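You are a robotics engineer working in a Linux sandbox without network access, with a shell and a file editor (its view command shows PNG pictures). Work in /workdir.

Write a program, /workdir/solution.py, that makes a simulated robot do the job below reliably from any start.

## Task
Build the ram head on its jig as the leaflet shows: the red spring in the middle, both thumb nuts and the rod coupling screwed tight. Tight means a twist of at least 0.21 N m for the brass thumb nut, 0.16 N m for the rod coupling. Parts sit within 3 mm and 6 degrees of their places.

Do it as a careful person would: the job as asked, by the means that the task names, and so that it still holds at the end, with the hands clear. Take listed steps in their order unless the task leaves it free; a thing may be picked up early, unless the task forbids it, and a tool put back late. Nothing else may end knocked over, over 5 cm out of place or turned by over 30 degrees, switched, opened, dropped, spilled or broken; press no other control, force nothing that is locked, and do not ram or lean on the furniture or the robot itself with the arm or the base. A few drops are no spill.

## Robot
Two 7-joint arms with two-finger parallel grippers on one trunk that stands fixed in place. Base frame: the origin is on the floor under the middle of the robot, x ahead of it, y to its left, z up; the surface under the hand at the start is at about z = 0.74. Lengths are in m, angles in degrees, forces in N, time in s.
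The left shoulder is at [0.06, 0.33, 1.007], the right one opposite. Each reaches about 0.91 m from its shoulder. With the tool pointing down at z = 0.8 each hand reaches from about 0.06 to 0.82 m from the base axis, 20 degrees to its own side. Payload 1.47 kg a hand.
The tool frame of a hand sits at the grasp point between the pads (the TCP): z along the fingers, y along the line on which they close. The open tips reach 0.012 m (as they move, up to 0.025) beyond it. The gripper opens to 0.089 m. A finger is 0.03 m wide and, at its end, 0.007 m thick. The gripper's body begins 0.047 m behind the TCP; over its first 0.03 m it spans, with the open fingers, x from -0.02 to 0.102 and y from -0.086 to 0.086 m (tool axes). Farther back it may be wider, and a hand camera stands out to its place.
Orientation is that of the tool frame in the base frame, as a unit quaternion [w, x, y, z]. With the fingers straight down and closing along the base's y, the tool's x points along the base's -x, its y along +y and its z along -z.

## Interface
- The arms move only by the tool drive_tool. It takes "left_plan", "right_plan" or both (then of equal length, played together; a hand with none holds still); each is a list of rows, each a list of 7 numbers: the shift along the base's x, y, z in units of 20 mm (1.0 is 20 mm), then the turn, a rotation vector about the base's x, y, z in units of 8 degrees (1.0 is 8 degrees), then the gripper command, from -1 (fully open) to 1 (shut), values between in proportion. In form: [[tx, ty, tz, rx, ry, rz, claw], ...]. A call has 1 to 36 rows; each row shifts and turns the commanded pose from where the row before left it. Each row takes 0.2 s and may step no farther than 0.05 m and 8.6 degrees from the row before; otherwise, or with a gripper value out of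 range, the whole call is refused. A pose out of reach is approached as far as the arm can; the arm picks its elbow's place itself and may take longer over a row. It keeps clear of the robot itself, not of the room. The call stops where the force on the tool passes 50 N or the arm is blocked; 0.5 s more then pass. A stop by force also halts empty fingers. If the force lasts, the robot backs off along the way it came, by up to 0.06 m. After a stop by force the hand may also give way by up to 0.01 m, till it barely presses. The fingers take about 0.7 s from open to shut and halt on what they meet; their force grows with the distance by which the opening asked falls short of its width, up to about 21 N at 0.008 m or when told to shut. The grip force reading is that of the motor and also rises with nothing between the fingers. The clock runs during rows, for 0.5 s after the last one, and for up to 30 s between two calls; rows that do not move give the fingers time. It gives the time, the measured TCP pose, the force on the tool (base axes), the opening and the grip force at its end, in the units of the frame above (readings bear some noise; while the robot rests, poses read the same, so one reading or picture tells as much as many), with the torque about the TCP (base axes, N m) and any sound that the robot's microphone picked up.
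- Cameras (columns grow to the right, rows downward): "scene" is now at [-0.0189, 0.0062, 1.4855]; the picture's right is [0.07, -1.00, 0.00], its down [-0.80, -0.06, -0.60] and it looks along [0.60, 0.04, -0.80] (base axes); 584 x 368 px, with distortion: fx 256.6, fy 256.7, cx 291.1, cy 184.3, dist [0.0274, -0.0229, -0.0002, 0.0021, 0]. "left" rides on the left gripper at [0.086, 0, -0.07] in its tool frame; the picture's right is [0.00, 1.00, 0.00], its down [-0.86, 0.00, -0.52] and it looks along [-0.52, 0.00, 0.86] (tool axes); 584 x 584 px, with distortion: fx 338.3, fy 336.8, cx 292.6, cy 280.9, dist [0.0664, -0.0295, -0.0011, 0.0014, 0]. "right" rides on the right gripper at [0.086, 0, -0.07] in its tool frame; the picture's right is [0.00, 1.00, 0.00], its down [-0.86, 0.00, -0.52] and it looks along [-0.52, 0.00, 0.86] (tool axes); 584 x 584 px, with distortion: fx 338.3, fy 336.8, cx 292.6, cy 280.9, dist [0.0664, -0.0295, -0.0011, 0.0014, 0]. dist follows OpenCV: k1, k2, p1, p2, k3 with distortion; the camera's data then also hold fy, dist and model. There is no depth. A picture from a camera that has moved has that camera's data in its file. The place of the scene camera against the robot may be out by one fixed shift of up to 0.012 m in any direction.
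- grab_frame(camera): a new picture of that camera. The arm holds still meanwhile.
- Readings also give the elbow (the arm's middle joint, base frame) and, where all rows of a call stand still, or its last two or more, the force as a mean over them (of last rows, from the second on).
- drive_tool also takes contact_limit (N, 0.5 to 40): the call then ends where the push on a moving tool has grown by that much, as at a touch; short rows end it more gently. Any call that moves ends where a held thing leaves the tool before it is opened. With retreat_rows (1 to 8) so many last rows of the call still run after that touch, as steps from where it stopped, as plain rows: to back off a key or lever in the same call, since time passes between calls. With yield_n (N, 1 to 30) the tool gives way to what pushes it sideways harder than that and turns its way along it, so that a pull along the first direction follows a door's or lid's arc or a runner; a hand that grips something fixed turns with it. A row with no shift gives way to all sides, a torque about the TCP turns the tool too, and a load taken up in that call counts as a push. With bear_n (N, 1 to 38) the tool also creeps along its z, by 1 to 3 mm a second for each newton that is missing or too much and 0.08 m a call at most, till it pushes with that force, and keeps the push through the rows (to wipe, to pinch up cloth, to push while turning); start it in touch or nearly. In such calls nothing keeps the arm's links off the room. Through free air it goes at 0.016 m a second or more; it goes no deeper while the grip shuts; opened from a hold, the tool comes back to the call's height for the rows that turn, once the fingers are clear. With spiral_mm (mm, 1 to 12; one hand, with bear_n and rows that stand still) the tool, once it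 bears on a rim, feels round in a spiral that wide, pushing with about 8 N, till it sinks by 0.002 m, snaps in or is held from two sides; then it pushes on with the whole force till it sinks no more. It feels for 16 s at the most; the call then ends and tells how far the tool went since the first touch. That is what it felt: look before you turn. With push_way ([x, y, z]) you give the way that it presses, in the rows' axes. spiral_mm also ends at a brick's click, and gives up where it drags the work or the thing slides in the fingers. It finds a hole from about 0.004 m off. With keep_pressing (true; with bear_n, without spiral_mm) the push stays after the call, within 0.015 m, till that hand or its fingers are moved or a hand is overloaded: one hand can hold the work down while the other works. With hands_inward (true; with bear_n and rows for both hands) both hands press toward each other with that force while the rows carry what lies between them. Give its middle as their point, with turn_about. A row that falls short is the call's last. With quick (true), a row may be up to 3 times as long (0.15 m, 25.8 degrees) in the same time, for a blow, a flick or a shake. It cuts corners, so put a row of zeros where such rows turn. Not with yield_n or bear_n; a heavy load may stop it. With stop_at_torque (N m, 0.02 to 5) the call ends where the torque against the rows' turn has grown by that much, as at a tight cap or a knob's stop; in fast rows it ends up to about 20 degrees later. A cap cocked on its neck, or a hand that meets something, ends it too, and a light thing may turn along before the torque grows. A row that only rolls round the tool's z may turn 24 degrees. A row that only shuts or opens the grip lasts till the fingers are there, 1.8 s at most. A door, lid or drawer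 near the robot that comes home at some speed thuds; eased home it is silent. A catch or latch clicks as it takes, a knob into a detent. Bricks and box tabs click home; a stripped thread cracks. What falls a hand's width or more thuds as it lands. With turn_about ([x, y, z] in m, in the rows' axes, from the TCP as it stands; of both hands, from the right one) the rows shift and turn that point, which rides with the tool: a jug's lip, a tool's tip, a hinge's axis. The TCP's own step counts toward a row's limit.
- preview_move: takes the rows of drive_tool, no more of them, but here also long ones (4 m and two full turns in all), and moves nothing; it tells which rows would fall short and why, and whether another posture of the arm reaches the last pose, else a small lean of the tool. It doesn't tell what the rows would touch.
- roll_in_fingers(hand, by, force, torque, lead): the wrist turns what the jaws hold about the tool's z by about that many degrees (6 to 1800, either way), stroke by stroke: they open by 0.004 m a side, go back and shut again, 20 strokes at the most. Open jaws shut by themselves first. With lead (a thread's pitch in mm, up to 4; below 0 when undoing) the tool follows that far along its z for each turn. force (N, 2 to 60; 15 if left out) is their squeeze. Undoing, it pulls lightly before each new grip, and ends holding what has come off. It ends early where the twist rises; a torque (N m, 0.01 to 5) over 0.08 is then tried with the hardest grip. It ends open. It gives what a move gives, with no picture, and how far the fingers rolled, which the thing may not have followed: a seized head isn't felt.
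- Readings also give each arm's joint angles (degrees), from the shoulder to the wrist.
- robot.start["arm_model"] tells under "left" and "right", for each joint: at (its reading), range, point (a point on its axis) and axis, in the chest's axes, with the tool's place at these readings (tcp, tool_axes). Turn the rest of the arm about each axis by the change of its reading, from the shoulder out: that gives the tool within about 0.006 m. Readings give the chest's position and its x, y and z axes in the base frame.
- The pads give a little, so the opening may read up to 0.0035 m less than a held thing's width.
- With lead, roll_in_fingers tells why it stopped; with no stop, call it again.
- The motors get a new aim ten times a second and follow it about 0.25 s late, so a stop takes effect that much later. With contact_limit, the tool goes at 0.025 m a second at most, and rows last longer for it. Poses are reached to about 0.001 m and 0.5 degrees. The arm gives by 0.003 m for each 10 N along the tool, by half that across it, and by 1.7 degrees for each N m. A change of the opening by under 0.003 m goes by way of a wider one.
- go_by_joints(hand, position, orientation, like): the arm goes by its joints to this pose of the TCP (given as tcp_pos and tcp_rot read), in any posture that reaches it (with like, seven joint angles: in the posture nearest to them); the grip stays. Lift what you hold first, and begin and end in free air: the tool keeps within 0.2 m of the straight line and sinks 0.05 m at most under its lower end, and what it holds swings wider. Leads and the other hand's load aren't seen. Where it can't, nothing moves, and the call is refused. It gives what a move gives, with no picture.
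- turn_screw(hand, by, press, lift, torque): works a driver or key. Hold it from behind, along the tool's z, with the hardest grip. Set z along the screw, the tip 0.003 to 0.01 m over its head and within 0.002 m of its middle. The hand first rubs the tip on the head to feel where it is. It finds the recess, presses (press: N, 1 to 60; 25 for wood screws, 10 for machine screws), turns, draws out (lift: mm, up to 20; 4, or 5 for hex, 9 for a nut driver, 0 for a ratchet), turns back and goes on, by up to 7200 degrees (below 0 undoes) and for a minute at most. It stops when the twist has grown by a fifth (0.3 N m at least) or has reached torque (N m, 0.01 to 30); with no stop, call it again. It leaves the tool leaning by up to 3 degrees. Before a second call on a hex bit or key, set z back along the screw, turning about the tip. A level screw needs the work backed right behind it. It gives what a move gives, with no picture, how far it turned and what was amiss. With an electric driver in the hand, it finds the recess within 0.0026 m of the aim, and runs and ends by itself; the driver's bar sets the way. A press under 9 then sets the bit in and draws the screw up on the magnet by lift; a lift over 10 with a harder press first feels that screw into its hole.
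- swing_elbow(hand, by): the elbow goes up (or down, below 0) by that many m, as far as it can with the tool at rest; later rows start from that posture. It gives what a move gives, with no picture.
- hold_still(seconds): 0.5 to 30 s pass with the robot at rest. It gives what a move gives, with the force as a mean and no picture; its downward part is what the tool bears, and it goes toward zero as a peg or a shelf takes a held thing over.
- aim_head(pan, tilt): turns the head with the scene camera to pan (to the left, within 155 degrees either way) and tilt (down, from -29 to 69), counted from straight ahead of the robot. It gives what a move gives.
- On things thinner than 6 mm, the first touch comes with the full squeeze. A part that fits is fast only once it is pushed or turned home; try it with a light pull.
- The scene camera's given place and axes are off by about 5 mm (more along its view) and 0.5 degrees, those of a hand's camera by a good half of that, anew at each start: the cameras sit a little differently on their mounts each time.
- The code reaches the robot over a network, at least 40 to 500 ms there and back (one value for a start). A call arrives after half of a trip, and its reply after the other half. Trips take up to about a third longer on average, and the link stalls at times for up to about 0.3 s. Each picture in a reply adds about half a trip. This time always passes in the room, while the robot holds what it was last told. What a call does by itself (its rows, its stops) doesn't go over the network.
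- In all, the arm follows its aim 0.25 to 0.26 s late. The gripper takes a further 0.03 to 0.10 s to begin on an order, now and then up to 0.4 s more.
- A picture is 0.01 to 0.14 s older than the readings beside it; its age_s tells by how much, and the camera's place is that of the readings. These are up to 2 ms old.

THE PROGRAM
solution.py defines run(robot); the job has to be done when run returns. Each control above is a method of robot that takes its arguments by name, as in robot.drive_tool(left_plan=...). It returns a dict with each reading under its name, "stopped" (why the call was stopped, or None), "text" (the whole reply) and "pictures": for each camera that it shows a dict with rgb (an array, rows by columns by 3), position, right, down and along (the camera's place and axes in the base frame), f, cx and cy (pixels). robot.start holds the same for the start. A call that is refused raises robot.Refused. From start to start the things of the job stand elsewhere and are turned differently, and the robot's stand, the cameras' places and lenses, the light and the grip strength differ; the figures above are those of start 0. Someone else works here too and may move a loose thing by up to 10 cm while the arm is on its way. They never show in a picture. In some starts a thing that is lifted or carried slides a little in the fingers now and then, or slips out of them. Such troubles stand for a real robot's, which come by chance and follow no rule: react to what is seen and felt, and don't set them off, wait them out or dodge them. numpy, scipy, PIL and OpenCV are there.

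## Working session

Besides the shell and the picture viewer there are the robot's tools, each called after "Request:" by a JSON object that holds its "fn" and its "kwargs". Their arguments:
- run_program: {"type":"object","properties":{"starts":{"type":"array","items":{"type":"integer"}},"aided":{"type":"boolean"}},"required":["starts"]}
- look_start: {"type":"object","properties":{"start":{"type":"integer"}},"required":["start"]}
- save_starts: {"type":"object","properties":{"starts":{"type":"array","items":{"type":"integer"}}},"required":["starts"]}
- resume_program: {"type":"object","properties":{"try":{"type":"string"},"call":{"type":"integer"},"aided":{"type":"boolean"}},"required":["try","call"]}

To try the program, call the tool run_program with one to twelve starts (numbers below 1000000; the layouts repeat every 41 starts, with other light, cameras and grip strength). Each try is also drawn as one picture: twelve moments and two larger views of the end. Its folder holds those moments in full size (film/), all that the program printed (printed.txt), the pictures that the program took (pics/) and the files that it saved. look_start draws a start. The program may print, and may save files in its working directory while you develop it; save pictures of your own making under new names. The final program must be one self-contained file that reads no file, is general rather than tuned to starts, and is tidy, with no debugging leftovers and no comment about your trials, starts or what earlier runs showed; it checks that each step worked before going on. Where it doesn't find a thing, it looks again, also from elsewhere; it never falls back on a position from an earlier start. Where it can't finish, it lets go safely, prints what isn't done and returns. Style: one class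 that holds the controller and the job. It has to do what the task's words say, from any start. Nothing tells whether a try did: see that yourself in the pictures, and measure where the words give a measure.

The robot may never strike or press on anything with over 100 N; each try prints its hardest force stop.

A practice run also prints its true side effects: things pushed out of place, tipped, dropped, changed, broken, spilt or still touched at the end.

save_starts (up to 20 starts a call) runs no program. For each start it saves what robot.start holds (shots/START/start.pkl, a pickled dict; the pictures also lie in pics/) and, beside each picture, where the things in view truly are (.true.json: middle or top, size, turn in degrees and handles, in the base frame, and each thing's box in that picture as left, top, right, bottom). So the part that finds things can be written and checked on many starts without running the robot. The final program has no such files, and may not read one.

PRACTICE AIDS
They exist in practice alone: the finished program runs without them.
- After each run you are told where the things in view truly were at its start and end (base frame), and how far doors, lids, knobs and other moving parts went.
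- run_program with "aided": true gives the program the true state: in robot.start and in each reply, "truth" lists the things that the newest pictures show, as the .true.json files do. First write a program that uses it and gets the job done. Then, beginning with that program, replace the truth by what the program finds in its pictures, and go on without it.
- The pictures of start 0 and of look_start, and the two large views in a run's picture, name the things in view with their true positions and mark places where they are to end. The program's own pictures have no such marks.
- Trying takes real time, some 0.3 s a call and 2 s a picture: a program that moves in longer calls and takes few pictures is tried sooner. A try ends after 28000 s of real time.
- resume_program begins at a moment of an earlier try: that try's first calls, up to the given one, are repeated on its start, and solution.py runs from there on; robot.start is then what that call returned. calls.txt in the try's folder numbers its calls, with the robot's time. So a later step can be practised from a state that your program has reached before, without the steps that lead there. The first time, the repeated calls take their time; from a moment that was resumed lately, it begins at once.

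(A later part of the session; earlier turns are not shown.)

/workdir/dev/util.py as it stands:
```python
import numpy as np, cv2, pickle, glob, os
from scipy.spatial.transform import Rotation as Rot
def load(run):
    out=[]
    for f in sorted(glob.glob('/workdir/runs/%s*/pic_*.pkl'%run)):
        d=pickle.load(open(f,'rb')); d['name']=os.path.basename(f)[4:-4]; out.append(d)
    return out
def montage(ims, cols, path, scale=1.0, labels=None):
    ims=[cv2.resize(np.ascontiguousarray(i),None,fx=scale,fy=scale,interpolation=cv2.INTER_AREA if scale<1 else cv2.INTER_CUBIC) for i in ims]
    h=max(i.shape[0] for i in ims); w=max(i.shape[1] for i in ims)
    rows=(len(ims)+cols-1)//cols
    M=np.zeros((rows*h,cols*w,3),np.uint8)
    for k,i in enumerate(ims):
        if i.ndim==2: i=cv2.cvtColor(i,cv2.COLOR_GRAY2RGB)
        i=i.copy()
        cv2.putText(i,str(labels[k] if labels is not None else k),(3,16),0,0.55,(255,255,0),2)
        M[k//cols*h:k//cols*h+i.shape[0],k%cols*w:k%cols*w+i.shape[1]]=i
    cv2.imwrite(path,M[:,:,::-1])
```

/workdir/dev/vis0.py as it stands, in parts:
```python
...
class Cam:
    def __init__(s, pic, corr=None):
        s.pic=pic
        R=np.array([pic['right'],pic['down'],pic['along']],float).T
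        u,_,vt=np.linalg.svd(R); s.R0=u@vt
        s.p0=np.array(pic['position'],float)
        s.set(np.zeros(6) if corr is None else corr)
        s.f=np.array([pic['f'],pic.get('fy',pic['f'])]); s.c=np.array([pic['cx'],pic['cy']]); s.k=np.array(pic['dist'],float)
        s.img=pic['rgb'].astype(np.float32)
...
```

View /workdir/pics/m1.png

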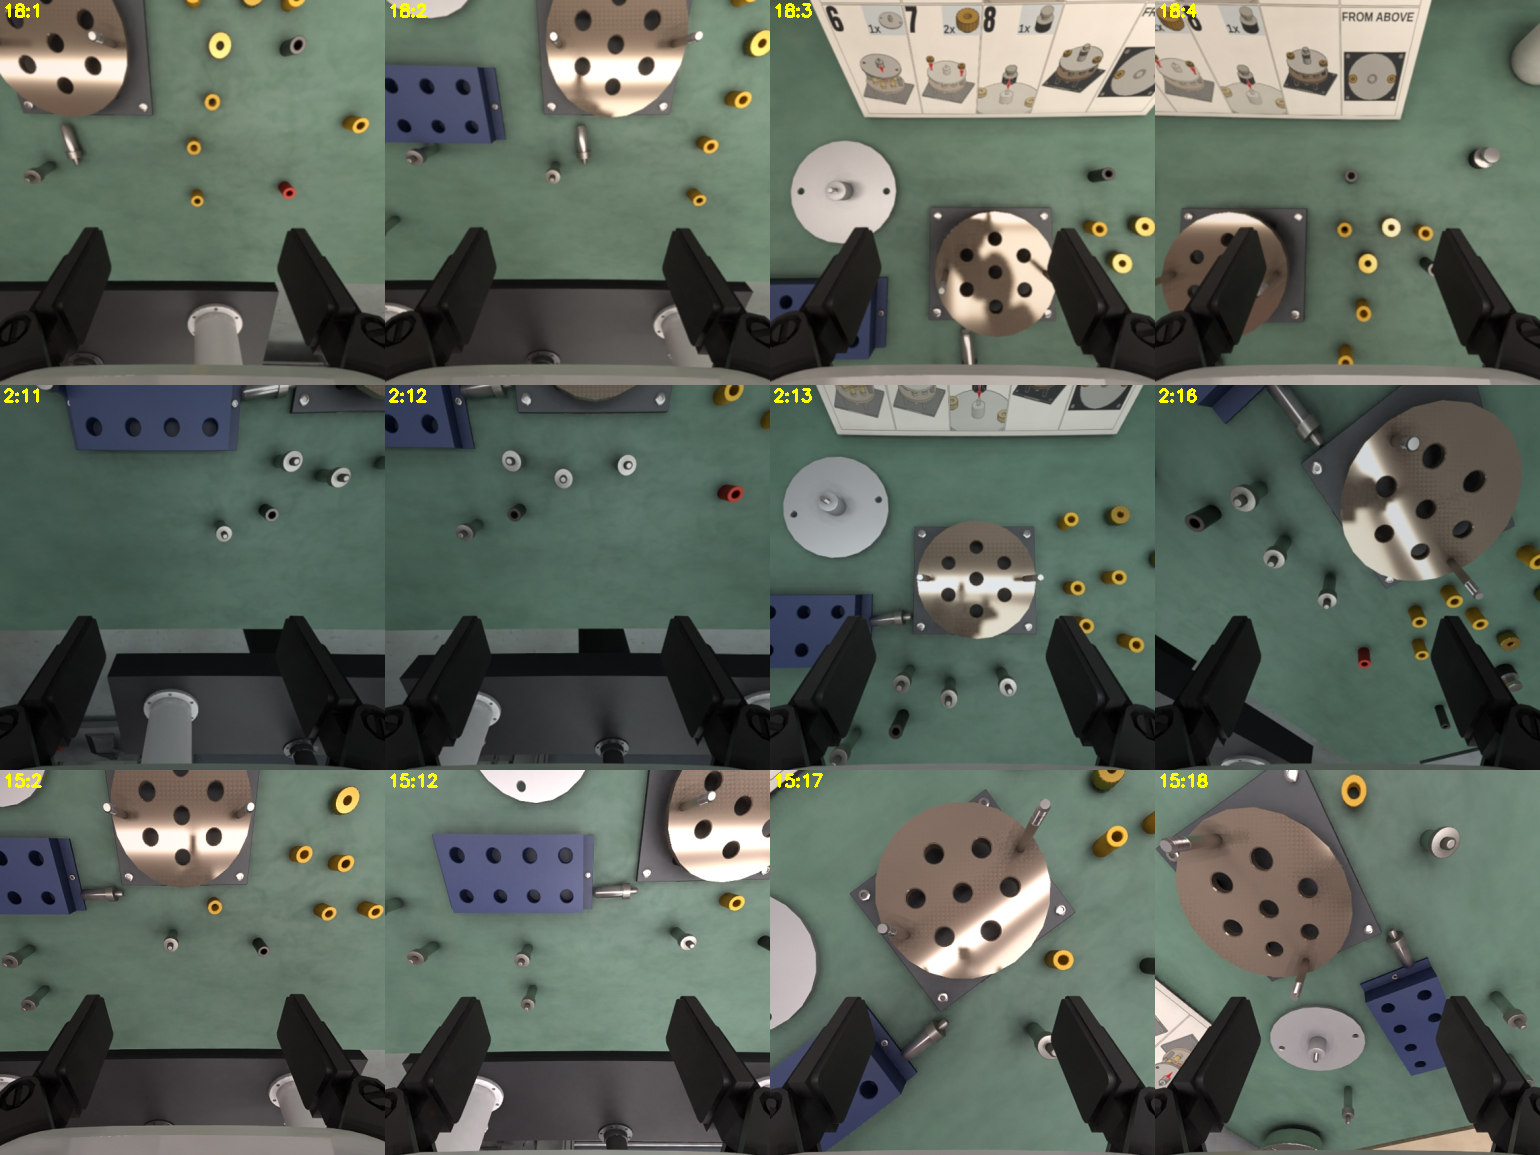

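```bash
cd /workdir; cat > dev/p0_head.py <<'EOF'
"""Build the press ram head on its jig, step by step as the leaflet shows."""

import itertools
from types import SimpleNamespace as Record

import cv2
import numpy as np
from scipy import ndimage
from scipy.optimize import least_squares
from scipy.spatial.transform import Rotation

MM = 0.001
UP = np.array([0.0, 0.0, 1.0])
SIDE = {"left": 1, "right": -1}
BENCH_Z = 0.74
AREA = (0.15, 1.05, -0.75, 0.75)  # x and y limits of the part of the bench that is mapped
CELL = 2 * MM

# The jig, measured from the bench.
GUIDE_TOP, GUIDE_RADIUS = 52 * MM, 76 * MM
HOLE_RING, HOLE_RADIUS = 41.5 * MM, 8.5 * MM
STUD_OFFSET, STUD_RADIUS, STUD_TOP = 62 * MM, 4 * MM, 109.5 * MM
FOOT_HALF, FOOT_TOP = 88 * MM, 11 * MM
RACK_TOP = 32 * MM
LEAFLET_SLOPE = 2.9
HOLES = [(0.0, 0.0)] + [(HOLE_RING * np.cos(a), HOLE_RING * np.sin(a))
                        for a in np.radians(np.arange(0, 360, 60))]


def shape(body, holes=(), face=0, grip=0, colour="grey", count=0):
    """A turned part, in mm: stacked cylinders (radius, bottom, top) and holes (x, y, radius).

    The holes open in the top of cylinder `face`; the fingers hold cylinder `grip`.
    """
    body = np.array(body, float) * MM
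    return Record(body=body, holes=np.array(holes, float).reshape(-1, 3) * MM, face=body[face],
                  grip=body[grip], height=body[:, 2].max(), radius=body[:, 0].max(),
                  colour=colour, count=count)


SHAPES = {
    "punch": shape([(8, 0, 39), (11, 39, 49), (4.3, 49, 59.5)], face=1, grip=1, count=7),
    "red spring": shape([(9.8, 0, 25)], [(0, 0, 5)], colour="red", count=1),
    "yellow spring": shape([(9.8, 0, 25)], [(0, 0, 5)], colour="yellow", count=6),
    "sleeve": shape([(8.8, 0, 36)], [(0, 0, 4.7)], count=2),
    "back plate": shape([(75.7, 0, 7), (13.8, 7, 29), (4, 29, 40.5)],
                        [(0, 62, 5), (0, -62, 5)], grip=1, count=1),
    "thumb nut": shape([(13.3, 0, 16)], [(0, 0, 4.8)], colour="yellow", count=2),
    "coupling": shape([(15, 0, 18), (6.5, 18, 28), (10.9, 28, 34)], face=2, count=1),
    "guide": shape([(75.6, 42, 52)], [(x / MM, y / MM, 8.5) for x, y in HOLES]),
    "stud": shape([(4, 52, 109)]),
}
LOOSE = [kind for kind, form in SHAPES.items() if form.count]


def unit(v):
    return v / np.linalg.norm(v, axis=-1, keepdims=True)


def frame(position, rotation=np.eye(3)):
    pose = np.eye(4)
    pose[:3, :3], pose[:3, 3] = rotation, position
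    return pose


def carry(pose, points):
    """Points given in a pose's axes, expressed in its parent's."""
    return np.asarray(points) @ pose[:3, :3].T + pose[:3, 3]


def turn(vector):
    return Rotation.from_rotvec(vector).as_matrix()


def about_z(degrees):
    return turn(np.radians(degrees) * UP)


def nudge(pose, twist, pivot):
    """Shift a pose by twist[:3] and turn it by twist[3:] about a pivot."""
    rotation = turn(twist[3:])
    return frame(pivot + twist[:3] + rotation @ (pose[:3, 3] - pivot), rotation @ pose[:3, :3])


def slide(direction):
    return np.r_[direction, 0.0, 0.0, 0.0]


def swivel(axis):
    return np.r_[0.0, 0.0, 0.0, axis]


def attitude(yaw, tilt):
    """Tool axes: fingers down, leant about their closing line (camera up), then yawed."""
    return about_z(yaw) @ turn([0.0, np.radians(tilt), 0.0]) @ np.diag([-1.0, 1.0, -1.0])


def lean(pose):
    """Degrees by which a pose's z axis is off the vertical."""
    return np.degrees(np.arccos(np.clip(pose[2, 2], -1.0, 1.0)))


def apart(a, b):
    """Level distance between two points."""
    return float(np.hypot(a[0] - b[0], a[1] - b[1]))


EOF
cat > dev/p2_vision.py <<'EOF'
    # ------------------------------------------------------------------ pictures

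    def make_view(self, hand, picture, gap):
        """Prepare a hand camera's picture: its edges, its colours and where it is not blocked."""
        left, _, right = np.linalg.svd(np.array([picture[k] for k in ("right", "down", "along")]).T)
        view = Record(hand=hand, given=frame(picture["position"], left @ right), gap=gap,
                      focal=np.array([picture["f"], picture.get("fy", picture["f"])]),
                      centre=np.array([picture["cx"], picture["cy"]]),
                      dist=np.array(picture.get("dist", np.zeros(5)), float),
                      rgb=np.asarray(picture["rgb"], np.float32))
        view.tensor, view.edges = self.edge_field(view.rgb)
        self.mount(view)
        logs = np.log(cv2.GaussianBlur(view.rgb, (0, 0), 1.0) + 6.0)
        view.chroma = logs[..., [0, 2]] - logs[..., 1:2]
        return view

    def mount(self, view):
        """Place a view by its camera's calibration and mask the gripper out of it."""
        view.pose = view.given @ self.mount_error[view.hand]
        view.free = np.ones(view.rgb.shape[:2], np.uint8)
        tool = view.given @ np.linalg.inv(self.camera_in_tool[view.hand])
        for low, high in self.gripper_boxes(view.gap)[:-3]:
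            corners = np.array(list(itertools.product(*zip(low - MM, high + MM))))
            pixels = self.project(view, carry(tool, corners), clip=False)
            cv2.fillConvexPoly(view.free, cv2.convexHull(pixels.astype(np.int32)), 0)
        view.free[int(0.925 * len(view.free)):] = 0
        view.free = cv2.erode(view.free, np.ones((7, 7)), borderValue=0)

    @staticmethod
    def project(view, points, pose=None, clip=True):
        """Pixels of points in the base frame; points far outside the view go to (-1, -1)."""
        pose = view.pose if pose is None else pose
        local = (points - pose[:3, 3]) @ pose[:3, :3]
        depth = np.maximum(local[..., 2], 5 * MM)
        x, y = local[..., 0] / depth, local[..., 1] / depth
        wide = x * x + y * y
        r2 = np.minimum(wide, 2.0)
        k1, k2, p1, p2, k3 = view.dist
        radial = 1 + r2 * (k1 + r2 * (k2 + r2 * k3))
        pixels = np.stack([x * radial + 2 * p1 * x * y + p2 * (r2 + 2 * x * x),
                           y * radial + p1 * (r2 + 2 * y * y) + 2 * p2 * x * y], -1)
        pixels = pixels * view.focal + view.centre
        return np.where((wide < 2.0)[..., None], pixels, -1.0) if clip else pixels

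    @staticmethod
    def sample(image, pixels):
        """Image values at any array of pixel positions; zero outside."""
        flat = pixels.reshape(-1, 2).astype(np.float32)
        padded = np.pad(flat, ((0, -len(flat) % 256 + 256), (0, 0))).reshape(-1, 256, 2)
        values = cv2.remap(image, padded, None, cv2.INTER_LINEAR)
        values = values.reshape((-1,) + image.shape[2:])[:len(flat)]
        return values.reshape(pixels.shape[:-1] + image.shape[2:])

    @staticmethod
    def edge_field(rgb):
        """The colour gradient's tensor, and its direction (doubled angle) scaled to 1 on edges."""
        smooth = cv2.GaussianBlur(rgb, (0, 0), 0.8)
        gx, gy = (cv2.Scharr(smooth, cv2.CV_32F, *d, scale=1 / 32) for d in ((1, 0), (0, 1)))
        xx, yy, xy = ((a * b).mean(-1) for a, b in ((gx, gx), (gy, gy), (gx, gy)))
        floor = (1.3 + 0.012 * smooth.mean(-1)) ** 2
        peak = cv2.dilate(xx + yy, np.ones((3, 3))) + floor
        return np.dstack([xx, yy, xy]), np.dstack([xx - yy, 2 * xy]) / peak[..., None]

    def learn_mat(self, views):
        """Take the commonest chroma that each camera sees on the bench as the mat's."""
        for hand in SIDE:
            chroma = np.concatenate([v.chroma[v.free > 0][::7] for v in views if v.hand == hand])
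            counts, *bins = np.histogram2d(*chroma.T, bins=100, range=[(-1.25, 1.25)] * 2)
            best = np.unravel_index(ndimage.gaussian_filter(counts, 1.5).argmax(), counts.shape)
            self.mat[hand] = np.array([b[i] + 0.0125 for b, i in zip(bins, best)], np.float32)

    def colour_mask(self, view, colour):
        """Where a view shows a colour, judged against the mat so that a colour cast drops out."""
        red, blue = np.moveaxis(view.chroma - self.mat[view.hand], -1, 0)
        mask = {"mat": lambda: (abs(red) < 0.11) & (abs(blue) < 0.1),
                "yellow": lambda: (red > 0.2) & (blue < -0.12) & (red < 0.62 - 0.4 * blue),
                "red": lambda: (red > 0.62 - 0.4 * blue) & (red > 0.65),
                "blue": lambda: blue > 0.42 + 0.3 * np.maximum(red - 0.2, 0.0),
                "grey": lambda: (red > 0.09) & (red < 0.62) & (blue > -0.08) & (blue < 0.45)}[colour]()
        return mask.astype(np.float32)

    # ------------------------------------------------------------------ fitting shapes

    @staticmethod
    def hidden(form, points, eye):
        """Which points a shape hides from an eye, all in the shape's axes."""
        ray = eye - points
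        rise = np.where(abs(ray[:, 2]) < 1e-9, 1e-9, ray[:, 2])
        nearest = -(points[:, :2] * ray[:, :2]).sum(1) / ((ray[:, :2] ** 2).sum(1) + 1e-12)
        covered = np.zeros(len(points), bool)
        for radius, bottom, top in form.body:
            ends = (np.array([[bottom + 0.2 * MM], [top - 0.2 * MM]]) - points[:, 2]) / rise
            start, end = np.maximum(ends.min(0), 0.0), np.minimum(ends.max(0), 1.0)
            closest = points[:, :2] + np.clip(nearest, start, end)[:, None] * ray[:, :2]
            covered |= (start < end) & (np.hypot(*closest.T) < radius - 0.2 * MM)
        return covered

    def outline(self, kind, pose, view, masked=True):
        """The edges that a shape shows in a view: points in its axes, image normals, weights."""
        form = SHAPES[kind]
        eye = carry(np.linalg.inv(pose), view.pose[:3, 3])
        circles = [(0.0, 0.0, r, z, 1.0 if z == form.face[2] else 0.4)
                   for r, bottom, top in form.body for z in (bottom, top)]
        circles += [(x, y, r, form.face[2 if eye[2] > 0 else 1], 1.0) for x, y, r in form.holes]
        pieces = []
        for x, y, r, z, weight in circles:
            angle = np.linspace(0, 2 * np.pi, int(np.clip(r / MM * 3.5, 16, 60)), endpoint=False)
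            cos, sin, one = np.cos(angle), np.sin(angle), np.ones_like(angle)
            pieces.append(np.c_[x + r * cos, y + r * sin, z * one, -sin, cos, 0 * one, weight * one])
        for (r, bottom, top), side in itertools.product(form.body, (1, -1)):
            angle = np.arctan2(eye[1], eye[0]) + side * np.arccos(min(r / np.hypot(*eye[:2]), 1.0))
            steep = np.hypot(*eye[:2]) / np.linalg.norm(eye)
            pieces += [[[r * np.cos(angle), r * np.sin(angle), z, 0, 0, 1, 0.7 * steep]]
                       for z in np.arange(bottom + MM, top - 0.5 * MM, 2 * MM)]
        table = np.concatenate(pieces)
        table = table[~self.hidden(form, table[:, :3], eye)]
        pixels = self.project(view, carry(pose, table[:, :3]))
        along = self.project(view, carry(pose, table[:, :3] + 0.1 * MM * table[:, 3:6])) - pixels
        seen = (pixels > 3).all(1) & (pixels < np.array(view.free.shape[::-1]) - 4).all(1)
        if masked:
            seen &= self.sample(view.free, pixels) > 0
        normals = unit(along[:, ::-1] * [1, -1] + 1e-12)
        return Record(points=table[seen, :3], normals=normals[seen], weights=table[seen, 6],
                      share=table[seen, 6].sum() / table[:, 6].sum())

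    def agreement(self, view, line, poses):
        """How well an outline lies on the picture's edges at each of some poses; 1 is best."""
        points = line.points @ np.swapaxes(poses[:, :3, :3], 1, 2) + poses[:, None, :3, 3]
        nx, ny = line.normals.T
        wanted = np.c_[nx * nx - ny * ny, 2 * nx * ny] * line.weights[:, None]
        found = self.sample(view.edges, self.project(view, points))
        return (found * wanted).sum((1, 2)) / max(line.weights.sum(), 1e-9)

    def edge_points(self, view, line, pose, reach):
        """The picture's nearest edge along each normal of an outline, with a weight for it."""
        pixels = self.project(view, carry(pose, line.points))
        offsets = np.linspace(-reach, reach, int(8 * reach) + 1)
        tensor = self.sample(view.tensor, pixels[:, None] + line.normals[:, None] * offsets[:, None])
        nx, ny = line.normals.T[..., None]
        energy = tensor[..., 0] * nx * nx + tensor[..., 1] * ny * ny + 2 * tensor[..., 2] * nx * ny
        strength = ndimage.gaussian_filter1d(np.sqrt(np.maximum(energy, 0.0)), 2.0, axis=1)
        peaks = (strength[:, 1:-1] >= strength[:, :-2]) & (strength[:, 1:-1] > strength[:, 2:])
        merit = peaks * strength[:, 1:-1] * np.exp(-0.5 * (offsets[1:-1] / (0.6 * reach)) ** 2)
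        best = merit.argmax(1) + 1
        before, top, after = (strength[np.arange(len(best)), best + i] for i in (-1, 0, 1))
        fraction = np.clip(0.5 * (after - before) / np.maximum(2 * top - before - after, 1e-6), -1, 1)
        offset = offsets[best] + fraction * (offsets[1] - offsets[0])
        weight = np.sqrt(line.weights) * top / (top + 3.0) * (merit.max(1) > 0)
        return pixels + line.normals * offset[:, None], weight

    def fit(self, kind, pose, views, freedoms, masked=True):
        """Lay a shape on the edges in some views; returns its pose and the agreement.

        Each freedom is (twist, range, step): the range is searched in such steps, and it
        also tells how far the given pose is trusted. Turns are about the grip band.
        """
        pivot = carry(pose, [0.0, 0.0, SHAPES[kind].grip[1:].mean()])
        basis = np.array([twist for twist, _, _ in freedoms])
        ranges = np.array([span for _, span, _ in freedoms])
        views = [v for v in views if self.outline(kind, pose, v, masked).share > 0.5]
        if not views:
            return pose, 0.0

        def lines_at(amounts):
            return [self.outline(kind, nudge(pose, amounts @ basis, pivot), v, masked) for v in views]

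        def scores(amounts, lines):
            twists = amounts @ basis
            poses = np.tile(np.eye(4), (len(twists), 1, 1))
            rotations = turn(twists[:, 3:])
            poses[:, :3, :3] = rotations @ pose[:3, :3]
            poses[:, :3, 3] = pivot + twists[:, :3] + rotations @ (pose[:3, 3] - pivot)
            return np.mean([self.agreement(v, line, poses) for v, line in zip(views, lines)], 0)

        grid = np.array(list(itertools.product(*[
            np.arange(-int(span / step), int(span / step) + 1) * step for _, span, step in freedoms])))
        merit = scores(grid, lines_at(0 * ranges)) - 0.02 * np.linalg.norm(grid / ranges, axis=1)
        amounts = grid[merit.argmax()]
        for reach in (3.0, 2.0, 1.5):
            lines = lines_at(amounts)
            now = nudge(pose, amounts @ basis, pivot)
            found = [self.edge_points(v, line, now, reach) for v, line in zip(views, lines)]

            def misfit(trial):
                moved = nudge(pose, (trial * ranges) @ basis, pivot)
                return np.concatenate([0.5 * trial] + [
                    weight * ((self.project(v, carry(moved, line.points)) - pixels) * line.normals).sum(1)
                    for v, line, (pixels, weight) in zip(views, lines, found)])

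            amounts = least_squares(misfit, amounts / ranges, loss="cauchy", f_scale=0.5,
                                    max_nfev=12).x * ranges
        return nudge(pose, amounts @ basis, pivot), float(scores(amounts[None], lines_at(amounts))[0])

    @staticmethod
    def level_freedoms(span, step=MM):
        return [(slide([1.0, 0.0, 0.0]), span, step), (slide([0.0, 1.0, 0.0]), span, step)]

    def colour_share(self, kind, pose, views):
        """The share of a shape's face (its side, if it lies) that shows the shape's colour."""
        form = SHAPES[kind]
        radius, bottom, top = form.face
        if lean(pose) < 45:
            angle = np.linspace(0, 2 * np.pi, 16, endpoint=False)
            points = carry(pose, np.c_[0.77 * radius * np.c_[np.cos(angle), np.sin(angle)],
                                       np.full(16, top)])
        else:
            points = np.concatenate([carry(pose, np.linspace(b + MM, t - MM, 6)[:, None] * UP)
                                     for _, b, t in form.body])
        shown = seen = 0.0
        for view in views:
            pixels = self.project(view, points)
            free = self.sample(view.free, pixels)
            shown += (self.sample(self.colour_mask(view, form.colour), pixels) * free).sum()
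            seen += free.sum()
        return shown / max(seen, 1.0)

    # ------------------------------------------------------------------ finding things

    @staticmethod
    def grid(area, step, z):
        x, y = np.meshgrid(np.arange(area[0], area[1], step), np.arange(area[2], area[3], step),
                           indexing="ij")
        return np.dstack([x, y, np.full_like(x, z)]).astype(np.float32)

    def circle_map(self, views, area, z, patterns, step):
        """For each pattern of level circles at height z: how well the views show it, cell by cell."""
        points = self.grid(area, step, z)
        total = np.zeros((len(patterns),) + points.shape[:2], np.float32)
        count = np.zeros_like(total)
        kernels = []
        for circles in patterns:
            half = int(max(np.hypot(x, y) + r for x, y, r in circles) / step) + 2
            dx, dy = np.mgrid[-half:half + 1, -half:half + 1] * step
            ring = [np.maximum(1 - abs(np.hypot(dx - x, dy - y) - r) / step, 0) for x, y, r in circles]
            twice = [2 * np.arctan2(dx - x, dy - y) for x, y, _ in circles]
            kernels.append([(sum(w * f(a) for w, a in zip(ring, twice)) / np.sum(ring)).astype(np.float32)
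                            for f in (np.cos, np.sin, np.ones_like)])
        for view in views:
            height = view.pose[2, 3] - z
            near = [np.flatnonzero(abs(axis - c) < 1.1 * height) for axis, c in
                    ((points[:, 0, 0], view.pose[0, 3]), (points[0, :, 1], view.pose[1, 3]))]
            if min(map(len, near)) < 8:
                continue
            window = np.s_[near[0][0]:near[0][-1] + 1, near[1][0]:near[1][-1] + 1]
            pixels = self.project(view, points[window]).astype(np.float32)
            free = cv2.remap(view.free, pixels, None, cv2.INTER_NEAREST).astype(np.float32)
            edges = self.edge_field(cv2.remap(view.rgb, pixels, None, cv2.INTER_LINEAR))[1]
            for i, (cos, sin, ring) in enumerate(kernels):
                score = (cv2.filter2D(edges[..., 0] * free, -1, cos, borderType=cv2.BORDER_CONSTANT)
                         + cv2.filter2D(edges[..., 1] * free, -1, sin, borderType=cv2.BORDER_CONSTANT))
                seen = cv2.filter2D(free, -1, ring, borderType=cv2.BORDER_CONSTANT)
                total[i][window] += score * (seen > 0.6)
                count[i][window] += seen * (seen > 0.6)
        return points, total / (count + 0.1)

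    def find_jig(self, views):
        """The rough pose of the jig, from the view that shows its seven holes best."""
        yaws = np.arange(-30, 30, 6)
        patterns = [[(*(about_z(yaw)[:2, :2] @ hole), HOLE_RADIUS) for hole in HOLES] for yaw in yaws]
        best, pose = 0.4, None
        for view in views:
            points, score = self.circle_map([view], AREA, BENCH_Z + GUIDE_TOP, patterns, 2.5 * MM)
            if score.max() > best:
                best = score.max()
                k, i, j = np.unravel_index(score.argmax(), score.shape)
                pose = frame([*points[i, j, :2], BENCH_Z], about_z(yaws[k]))
        return pose

    def calibrate(self, views):
        """Solve for the jig's pose and both cameras' mounting errors from views of the holes."""
        pivot = self.jig[:3, 3].copy()
        spread = np.r_[0.02, 0.02, 0.5 * MM, 0.1, ([4 * MM] * 3 + [0.006] * 3) * 2]

        def unpack(trial):
            v = trial * spread
            errors = {hand: frame(e[:3], turn(e[3:])) for hand, e in zip(SIDE, v[4:].reshape(2, 6))}
            return nudge(first, np.r_[v[:3], 0.0, 0.0, v[3]], pivot), errors

        first, trial = self.jig, np.zeros(16)
        for span in (14 * MM, 2 * MM):
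            sights = []
            for view in views:
                freedoms = self.level_freedoms(span) + [(swivel(UP), 4.5 * span, 0.03),
                                                        (slide(UP), span / 2, 2 * span)]
                pose, score = self.fit("guide", self.jig, [view], freedoms)
                if score > 0.3:
                    line = self.outline("guide", pose, view)
                    pixels, weight = self.edge_points(view, line, pose, 1.5)
                    holes = np.hypot(*line.points[:, :2].T) < 0.9 * GUIDE_RADIUS
                    sights.append((view, line, pixels, weight * np.where(holes, 1.0, 0.3)))
            if any(sum(s[0].hand == hand for s in sights) < 3 for hand in SIDE):
                return False

            def misfit(trial):
                jig, errors = unpack(trial)
                return np.concatenate([3.0 * trial] + [weight * (line.normals * (self.project(
                    view, carry(jig, line.points), view.given @ errors[view.hand]) - pixels)).sum(1)
                    for view, line, pixels, weight in sights])

            trial = least_squares(misfit, trial, loss="soft_l1", f_scale=1.5).x
            self.jig, self.mount_error = unpack(trial)
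            for view in views:
                self.mount(view)

        def studs_seen(jig):
            poses = [jig @ frame([0.0, y, 0.0]) for y in (STUD_OFFSET, -STUD_OFFSET)]
            return sum(self.agreement(v, self.outline("stud", pose, v), pose[None])[0]
                       for pose in poses for v in views)

        self.jig = max((self.jig @ frame(np.zeros(3), about_z(a)) for a in (0, 60, -60)), key=studs_seen)
        self.bench = self.jig[2, 3]
        return True

    def nearest_views(self, views, point, count):
        """The views that show a point, those that show it largest first."""
        showing = [v for v in views if self.sample(v.free, self.project(v, point)[None])[0]]
        return sorted(showing, key=lambda v: np.linalg.norm(v.pose[:3, 3] - point))[:count]

    def plate_turn(self, pose, views):
        """The back plate's pose, turned so that its two holes lie where the views show them."""
        poses = np.array([pose @ frame(np.zeros(3), about_z(a)) for a in np.arange(0, 180, 1.0)])

        def score(candidate):
            return sum(self.agreement(v, self.outline("back plate", candidate, v), candidate[None])[0]
                       for v in views)

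        return max(poses, key=score)

    def standing_freedoms(self, kind, span):
        spin = [(swivel(UP), 0.06, 0.02)] if kind == "back plate" else []
        return self.level_freedoms(span) + spin

    def find_standing(self, views, area):
        """All parts that stand upright in an area, by the rings that their tops show."""
        found = []
        for kind in LOOSE:
            form = SHAPES[kind]
            radius, _, top = form.face
            circles = [(0.0, 0.0, radius)] + [tuple(h) for h in form.holes if h[1] == 0]
            points, (score,) = self.circle_map(views, area, self.bench + top + MM, [circles],
                                               max(1.25 * MM, radius / 30))
            peaks = np.argwhere((score > 0.22) & (score == ndimage.maximum_filter(score, 9)))
            for i, j in sorted(peaks, key=lambda p: -score[tuple(p)])[:60]:
                pose = frame([*points[i, j, :2], self.bench])
                near = self.nearest_views(views, points[i, j], 4)
                if self.on_jig(pose[:3, 3], -2 * MM) or self.colour_share(kind, pose, near) < 0.6:
                    continue
                if kind == "back plate":
                    pose = self.plate_turn(pose, near[:2])
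                freedoms = self.standing_freedoms(kind, 3 * MM)
                if len(near) > 1:
                    freedoms.append((slide(UP), 4 * MM, 4 * MM))
                pose, agreement = self.fit(kind, pose, near, freedoms)
                found.append(Record(kind=kind, pose=pose, score=agreement, ring=score[i, j], n=len(near)))
        return found

    def on_jig(self, point, margin):
        """Whether a point lies over the jig's guide plate, widened by a margin."""
        return apart(point, self.jig[:3, 3]) < GUIDE_RADIUS + margin

EOF
cat > dev/tv.py <<'EOF'
import sys, json, time; sys.path.insert(0,'/workdir/dev')
from util import *
np.set_printoptions(suppress=True,precision=4,linewidth=170)
src=open('/workdir/dev/p0_head.py').read()+'class T:\n'+open('/workdir/dev/p2_vision.py').read()+'''
    @staticmethod
    def tip_depth(gap):
        return 0.055*np.sqrt(1-((gap/2-0.009)/0.055)**2)-0.030
    def gripper_boxes(self, gap):
        tip=self.tip_depth(gap); out=[]
        for half,thick,lo,hi in [(15,7.5,0,21),(16,11,19,38),(18,21,36,52),(18,35,50,72)]:
            for s in (1,-1):
                ys=sorted([s*gap/2,s*(gap/2+thick*MM)])
                out.append((np.array([-half*MM,ys[0],tip-hi*MM]),np.array([half*MM,ys[1],tip-lo*MM])))
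        return out+[None]*3
'''
exec(src)
def mk():
    t=T(); t.mount_error={h:np.eye(4) for h in SIDE}; t.mat={}
    c=frame([0.086,0,-0.07],np.array([[0,1,0],[-0.856,0,-0.517],[-0.517,0,0.856]]).T)
    t.camera_in_tool={h:c for h in SIDE}
    return t
def prep(s):
    t=mk()
    fs=sorted(glob.glob('/workdir/runs/006_start%d/pic_*.pkl'%s))
    V=[t.make_view(f.split('_')[-1][:-4],pickle.load(open(f,'rb'))['pic'],0.089) for f in fs]
    sur=V[:6]+V[10:16]; cal=V[6:10]+V[16:]
    t0=time.time(); t.learn_mat(sur); t.jig=t.find_jig(sur); t1=time.time()
    j0=t.jig[:3,3].copy(); ok=t.calibrate(V); t2=time.time()
    print(s,t.mat['left'],t.mat['right'],j0,ok,t.jig[:3,3],'yaw %.2f'%np.degrees(t.jig[1,0]),'%.1f %.1f s'%(t1-t0,t2-t1))
    for h in SIDE: print('   ',h,t.mount_error[h][:3,3]*1000,Rotation.from_matrix(t.mount_error[h][:3,:3]).as_rotvec(degrees=True))
    return t,V
def truth(s): return json.load(open('/workdir/shots/%d/pics/000_scene.true.json'%s))['things']
if __name__=='__main__':
  for s in map(int,sys.argv[1:]):
    t,V=prep(s); t0=time.time()
    F=t.find_standing(V,AREA); print('%.1f s'%(time.time()-t0))
    th=truth(s)
    for f in sorted(F,key=lambda f:-f.score):
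        p=f.pose[:3,3]; n=min(th,key=lambda a:apart(a['centre'],p))
        if f.score>0.2: print('  %-13s'%f.kind,p,'s %.2f ring %.2f n %d'%(f.score,f.ring,f.n),(n['name'],((p[:2]-n['centre'][:2])*1000).round(1)) if apart(n['centre'],p)<0.015 else '')
EOF
python3 dev/tv.py 2
```

```text
2 [-0.2375 -0.1125] [-0.1875 -0.1125] [0.715 0.07  0.74 ] True [0.71   0.0705 0.7388] yaw 0.13 14.6 10.2 s
    left [ 0.7258 -1.6225  1.4599] [0.0359 0.2775 0.2116]
    right [-0.0526  3.8658  1.3092] [ 0.0551  0.0073 -0.4526]
31.0 s
  yellow spring [ 0.699  -0.0734  0.7386] s 0.71 ring 0.68 n 4 ('yellow spring', array([ 1. , -1.4]))
  red spring    [ 0.5376 -0.1206  0.7385] s 0.70 ring 0.64 n 4 ('red spring', array([-0.4, -2.6]))
  sleeve        [0.5152 0.1737 0.7391] s 0.69 ring 0.56 n 4 ('spacer sleeve', array([0.2, 0.7]))
  yellow spring [ 0.797  -0.0659  0.7379] s 0.68 ring 0.68 n 4 ('yellow spring', array([ 2. , -0.9]))
  yellow spring [ 0.7144 -0.1296  0.7391] s 0.67 ring 0.70 n 4 ('yellow spring', array([ 1.4, -1.6]))
  back plate    [0.8184 0.2755 0.7402] s 0.65 ring 0.78 n 4 ('ram back plate', array([0.4, 0.5]))
  yellow spring [ 0.6223 -0.1484  0.7384] s 0.62 ring 0.60 n 4 ('yellow spring', array([ 0.3, -2.4]))
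  yellow spring [ 0.6466 -0.0837  0.737 ] s 0.60 ring 0.67 n 4 ('yellow spring', array([ 0.6, -1.7]))
  thumb nut     [ 0.8046 -0.1392  0.7394] s 0.60 ring 0.60 n 4 
  thumb nut     [ 0.7401 -0.2021  0.7391] s 0.58 ring 0.65 n 4 
  punch         [0.7111 0.452  0.7387] s 0.56 ring 0.61 n 3 ('ram punch', array([1.1, 1. ]))
  punch         [0.494  0.2376 0.7401] s 0.54 ring 0.53 n 4 ('ram punch', array([-0. ,  0.6]))
  yellow spring [ 0.6342 -0.2753  0.7423] s 0.52 ring 0.51 n 4 ('yellow spring', array([ 1.2, -0.3]))
  punch         [0.653  0.4252 0.7431] s 0.52 ring 0.72 n 2 ('ram punch', array([-0. ,  1.2]))
  punch         [0.5788 0.1651 0.7398] s 0.44 ring 0.52 n 4 ('ram punch', array([-0.2,  1.1]))
  punch         [0.5601 0.1064 0.7392] s 0.42 ring 0.52 n 4 ('ram punch', array([-0.9,  1.4]))
  punch         [0.5741 0.0301 0.7396] s 0.42 ring 0.53 n 4 ('ram punch', array([-0.9, -0.9]))
  sleeve        [ 0.5813 -0.3398  0.7406] s 0.41 ring 0.43 n 4 
  coupling      [ 0.7188 -0.2837  0.7373] s 0.35 ring 0.45 n 4 
  thumb nut     [ 0.6358 -0.2757  0.7436] s 0.34 ring 0.28 n 4 ('yellow spring', array([ 2.8, -0.7]))
  coupling      [0.8219 0.275  0.7375] s 0.30 ring 0.26 n 3 ('ram back plate', array([3.9, 0. ]))
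  thumb nut     [ 0.6245 -0.1475  0.7434] s 0.27 ring 0.23 n 4 ('yellow spring', array([ 2.5, -1.5]))
  coupling      [0.8151 0.274  0.7377] s 0.25 ring 0.28 n 3 ('ram back plate', array([-2.9, -1. ]))
  sleeve        [ 0.9706 -0.6935  0.7388] s 0.24 ring 0.28 n 1 
  coupling      [0.7118 0.4594 0.742 ] s 0.23 ring 0.35 n 3 ('ram punch', array([1.8, 8.4]))
  sleeve        [0.8194 0.2757 0.7371] s 0.23 ring 0.25 n 3 ('ram back plate', array([1.4, 0.7]))
  thumb nut     [ 0.6999 -0.077   0.7396] s 0.22 ring 0.23 n 4 ('yellow spring', array([ 1.9, -5. ]))
  thumb nut     [ 0.7151 -0.135   0.7379] s 0.22 ring 0.24 n 4 ('yellow spring', array([ 2.1, -7. ]))
  thumb nut     [ 0.6475 -0.0874  0.7374] s 0.20 ring 0.23 n 4 ('yellow spring', array([ 1.5, -5.4]))
  coupling      [0.5719 0.027  0.7454] s 0.20 ring 0.24 n 4 ('ram punch', array([-3.1, -4. ]))
```

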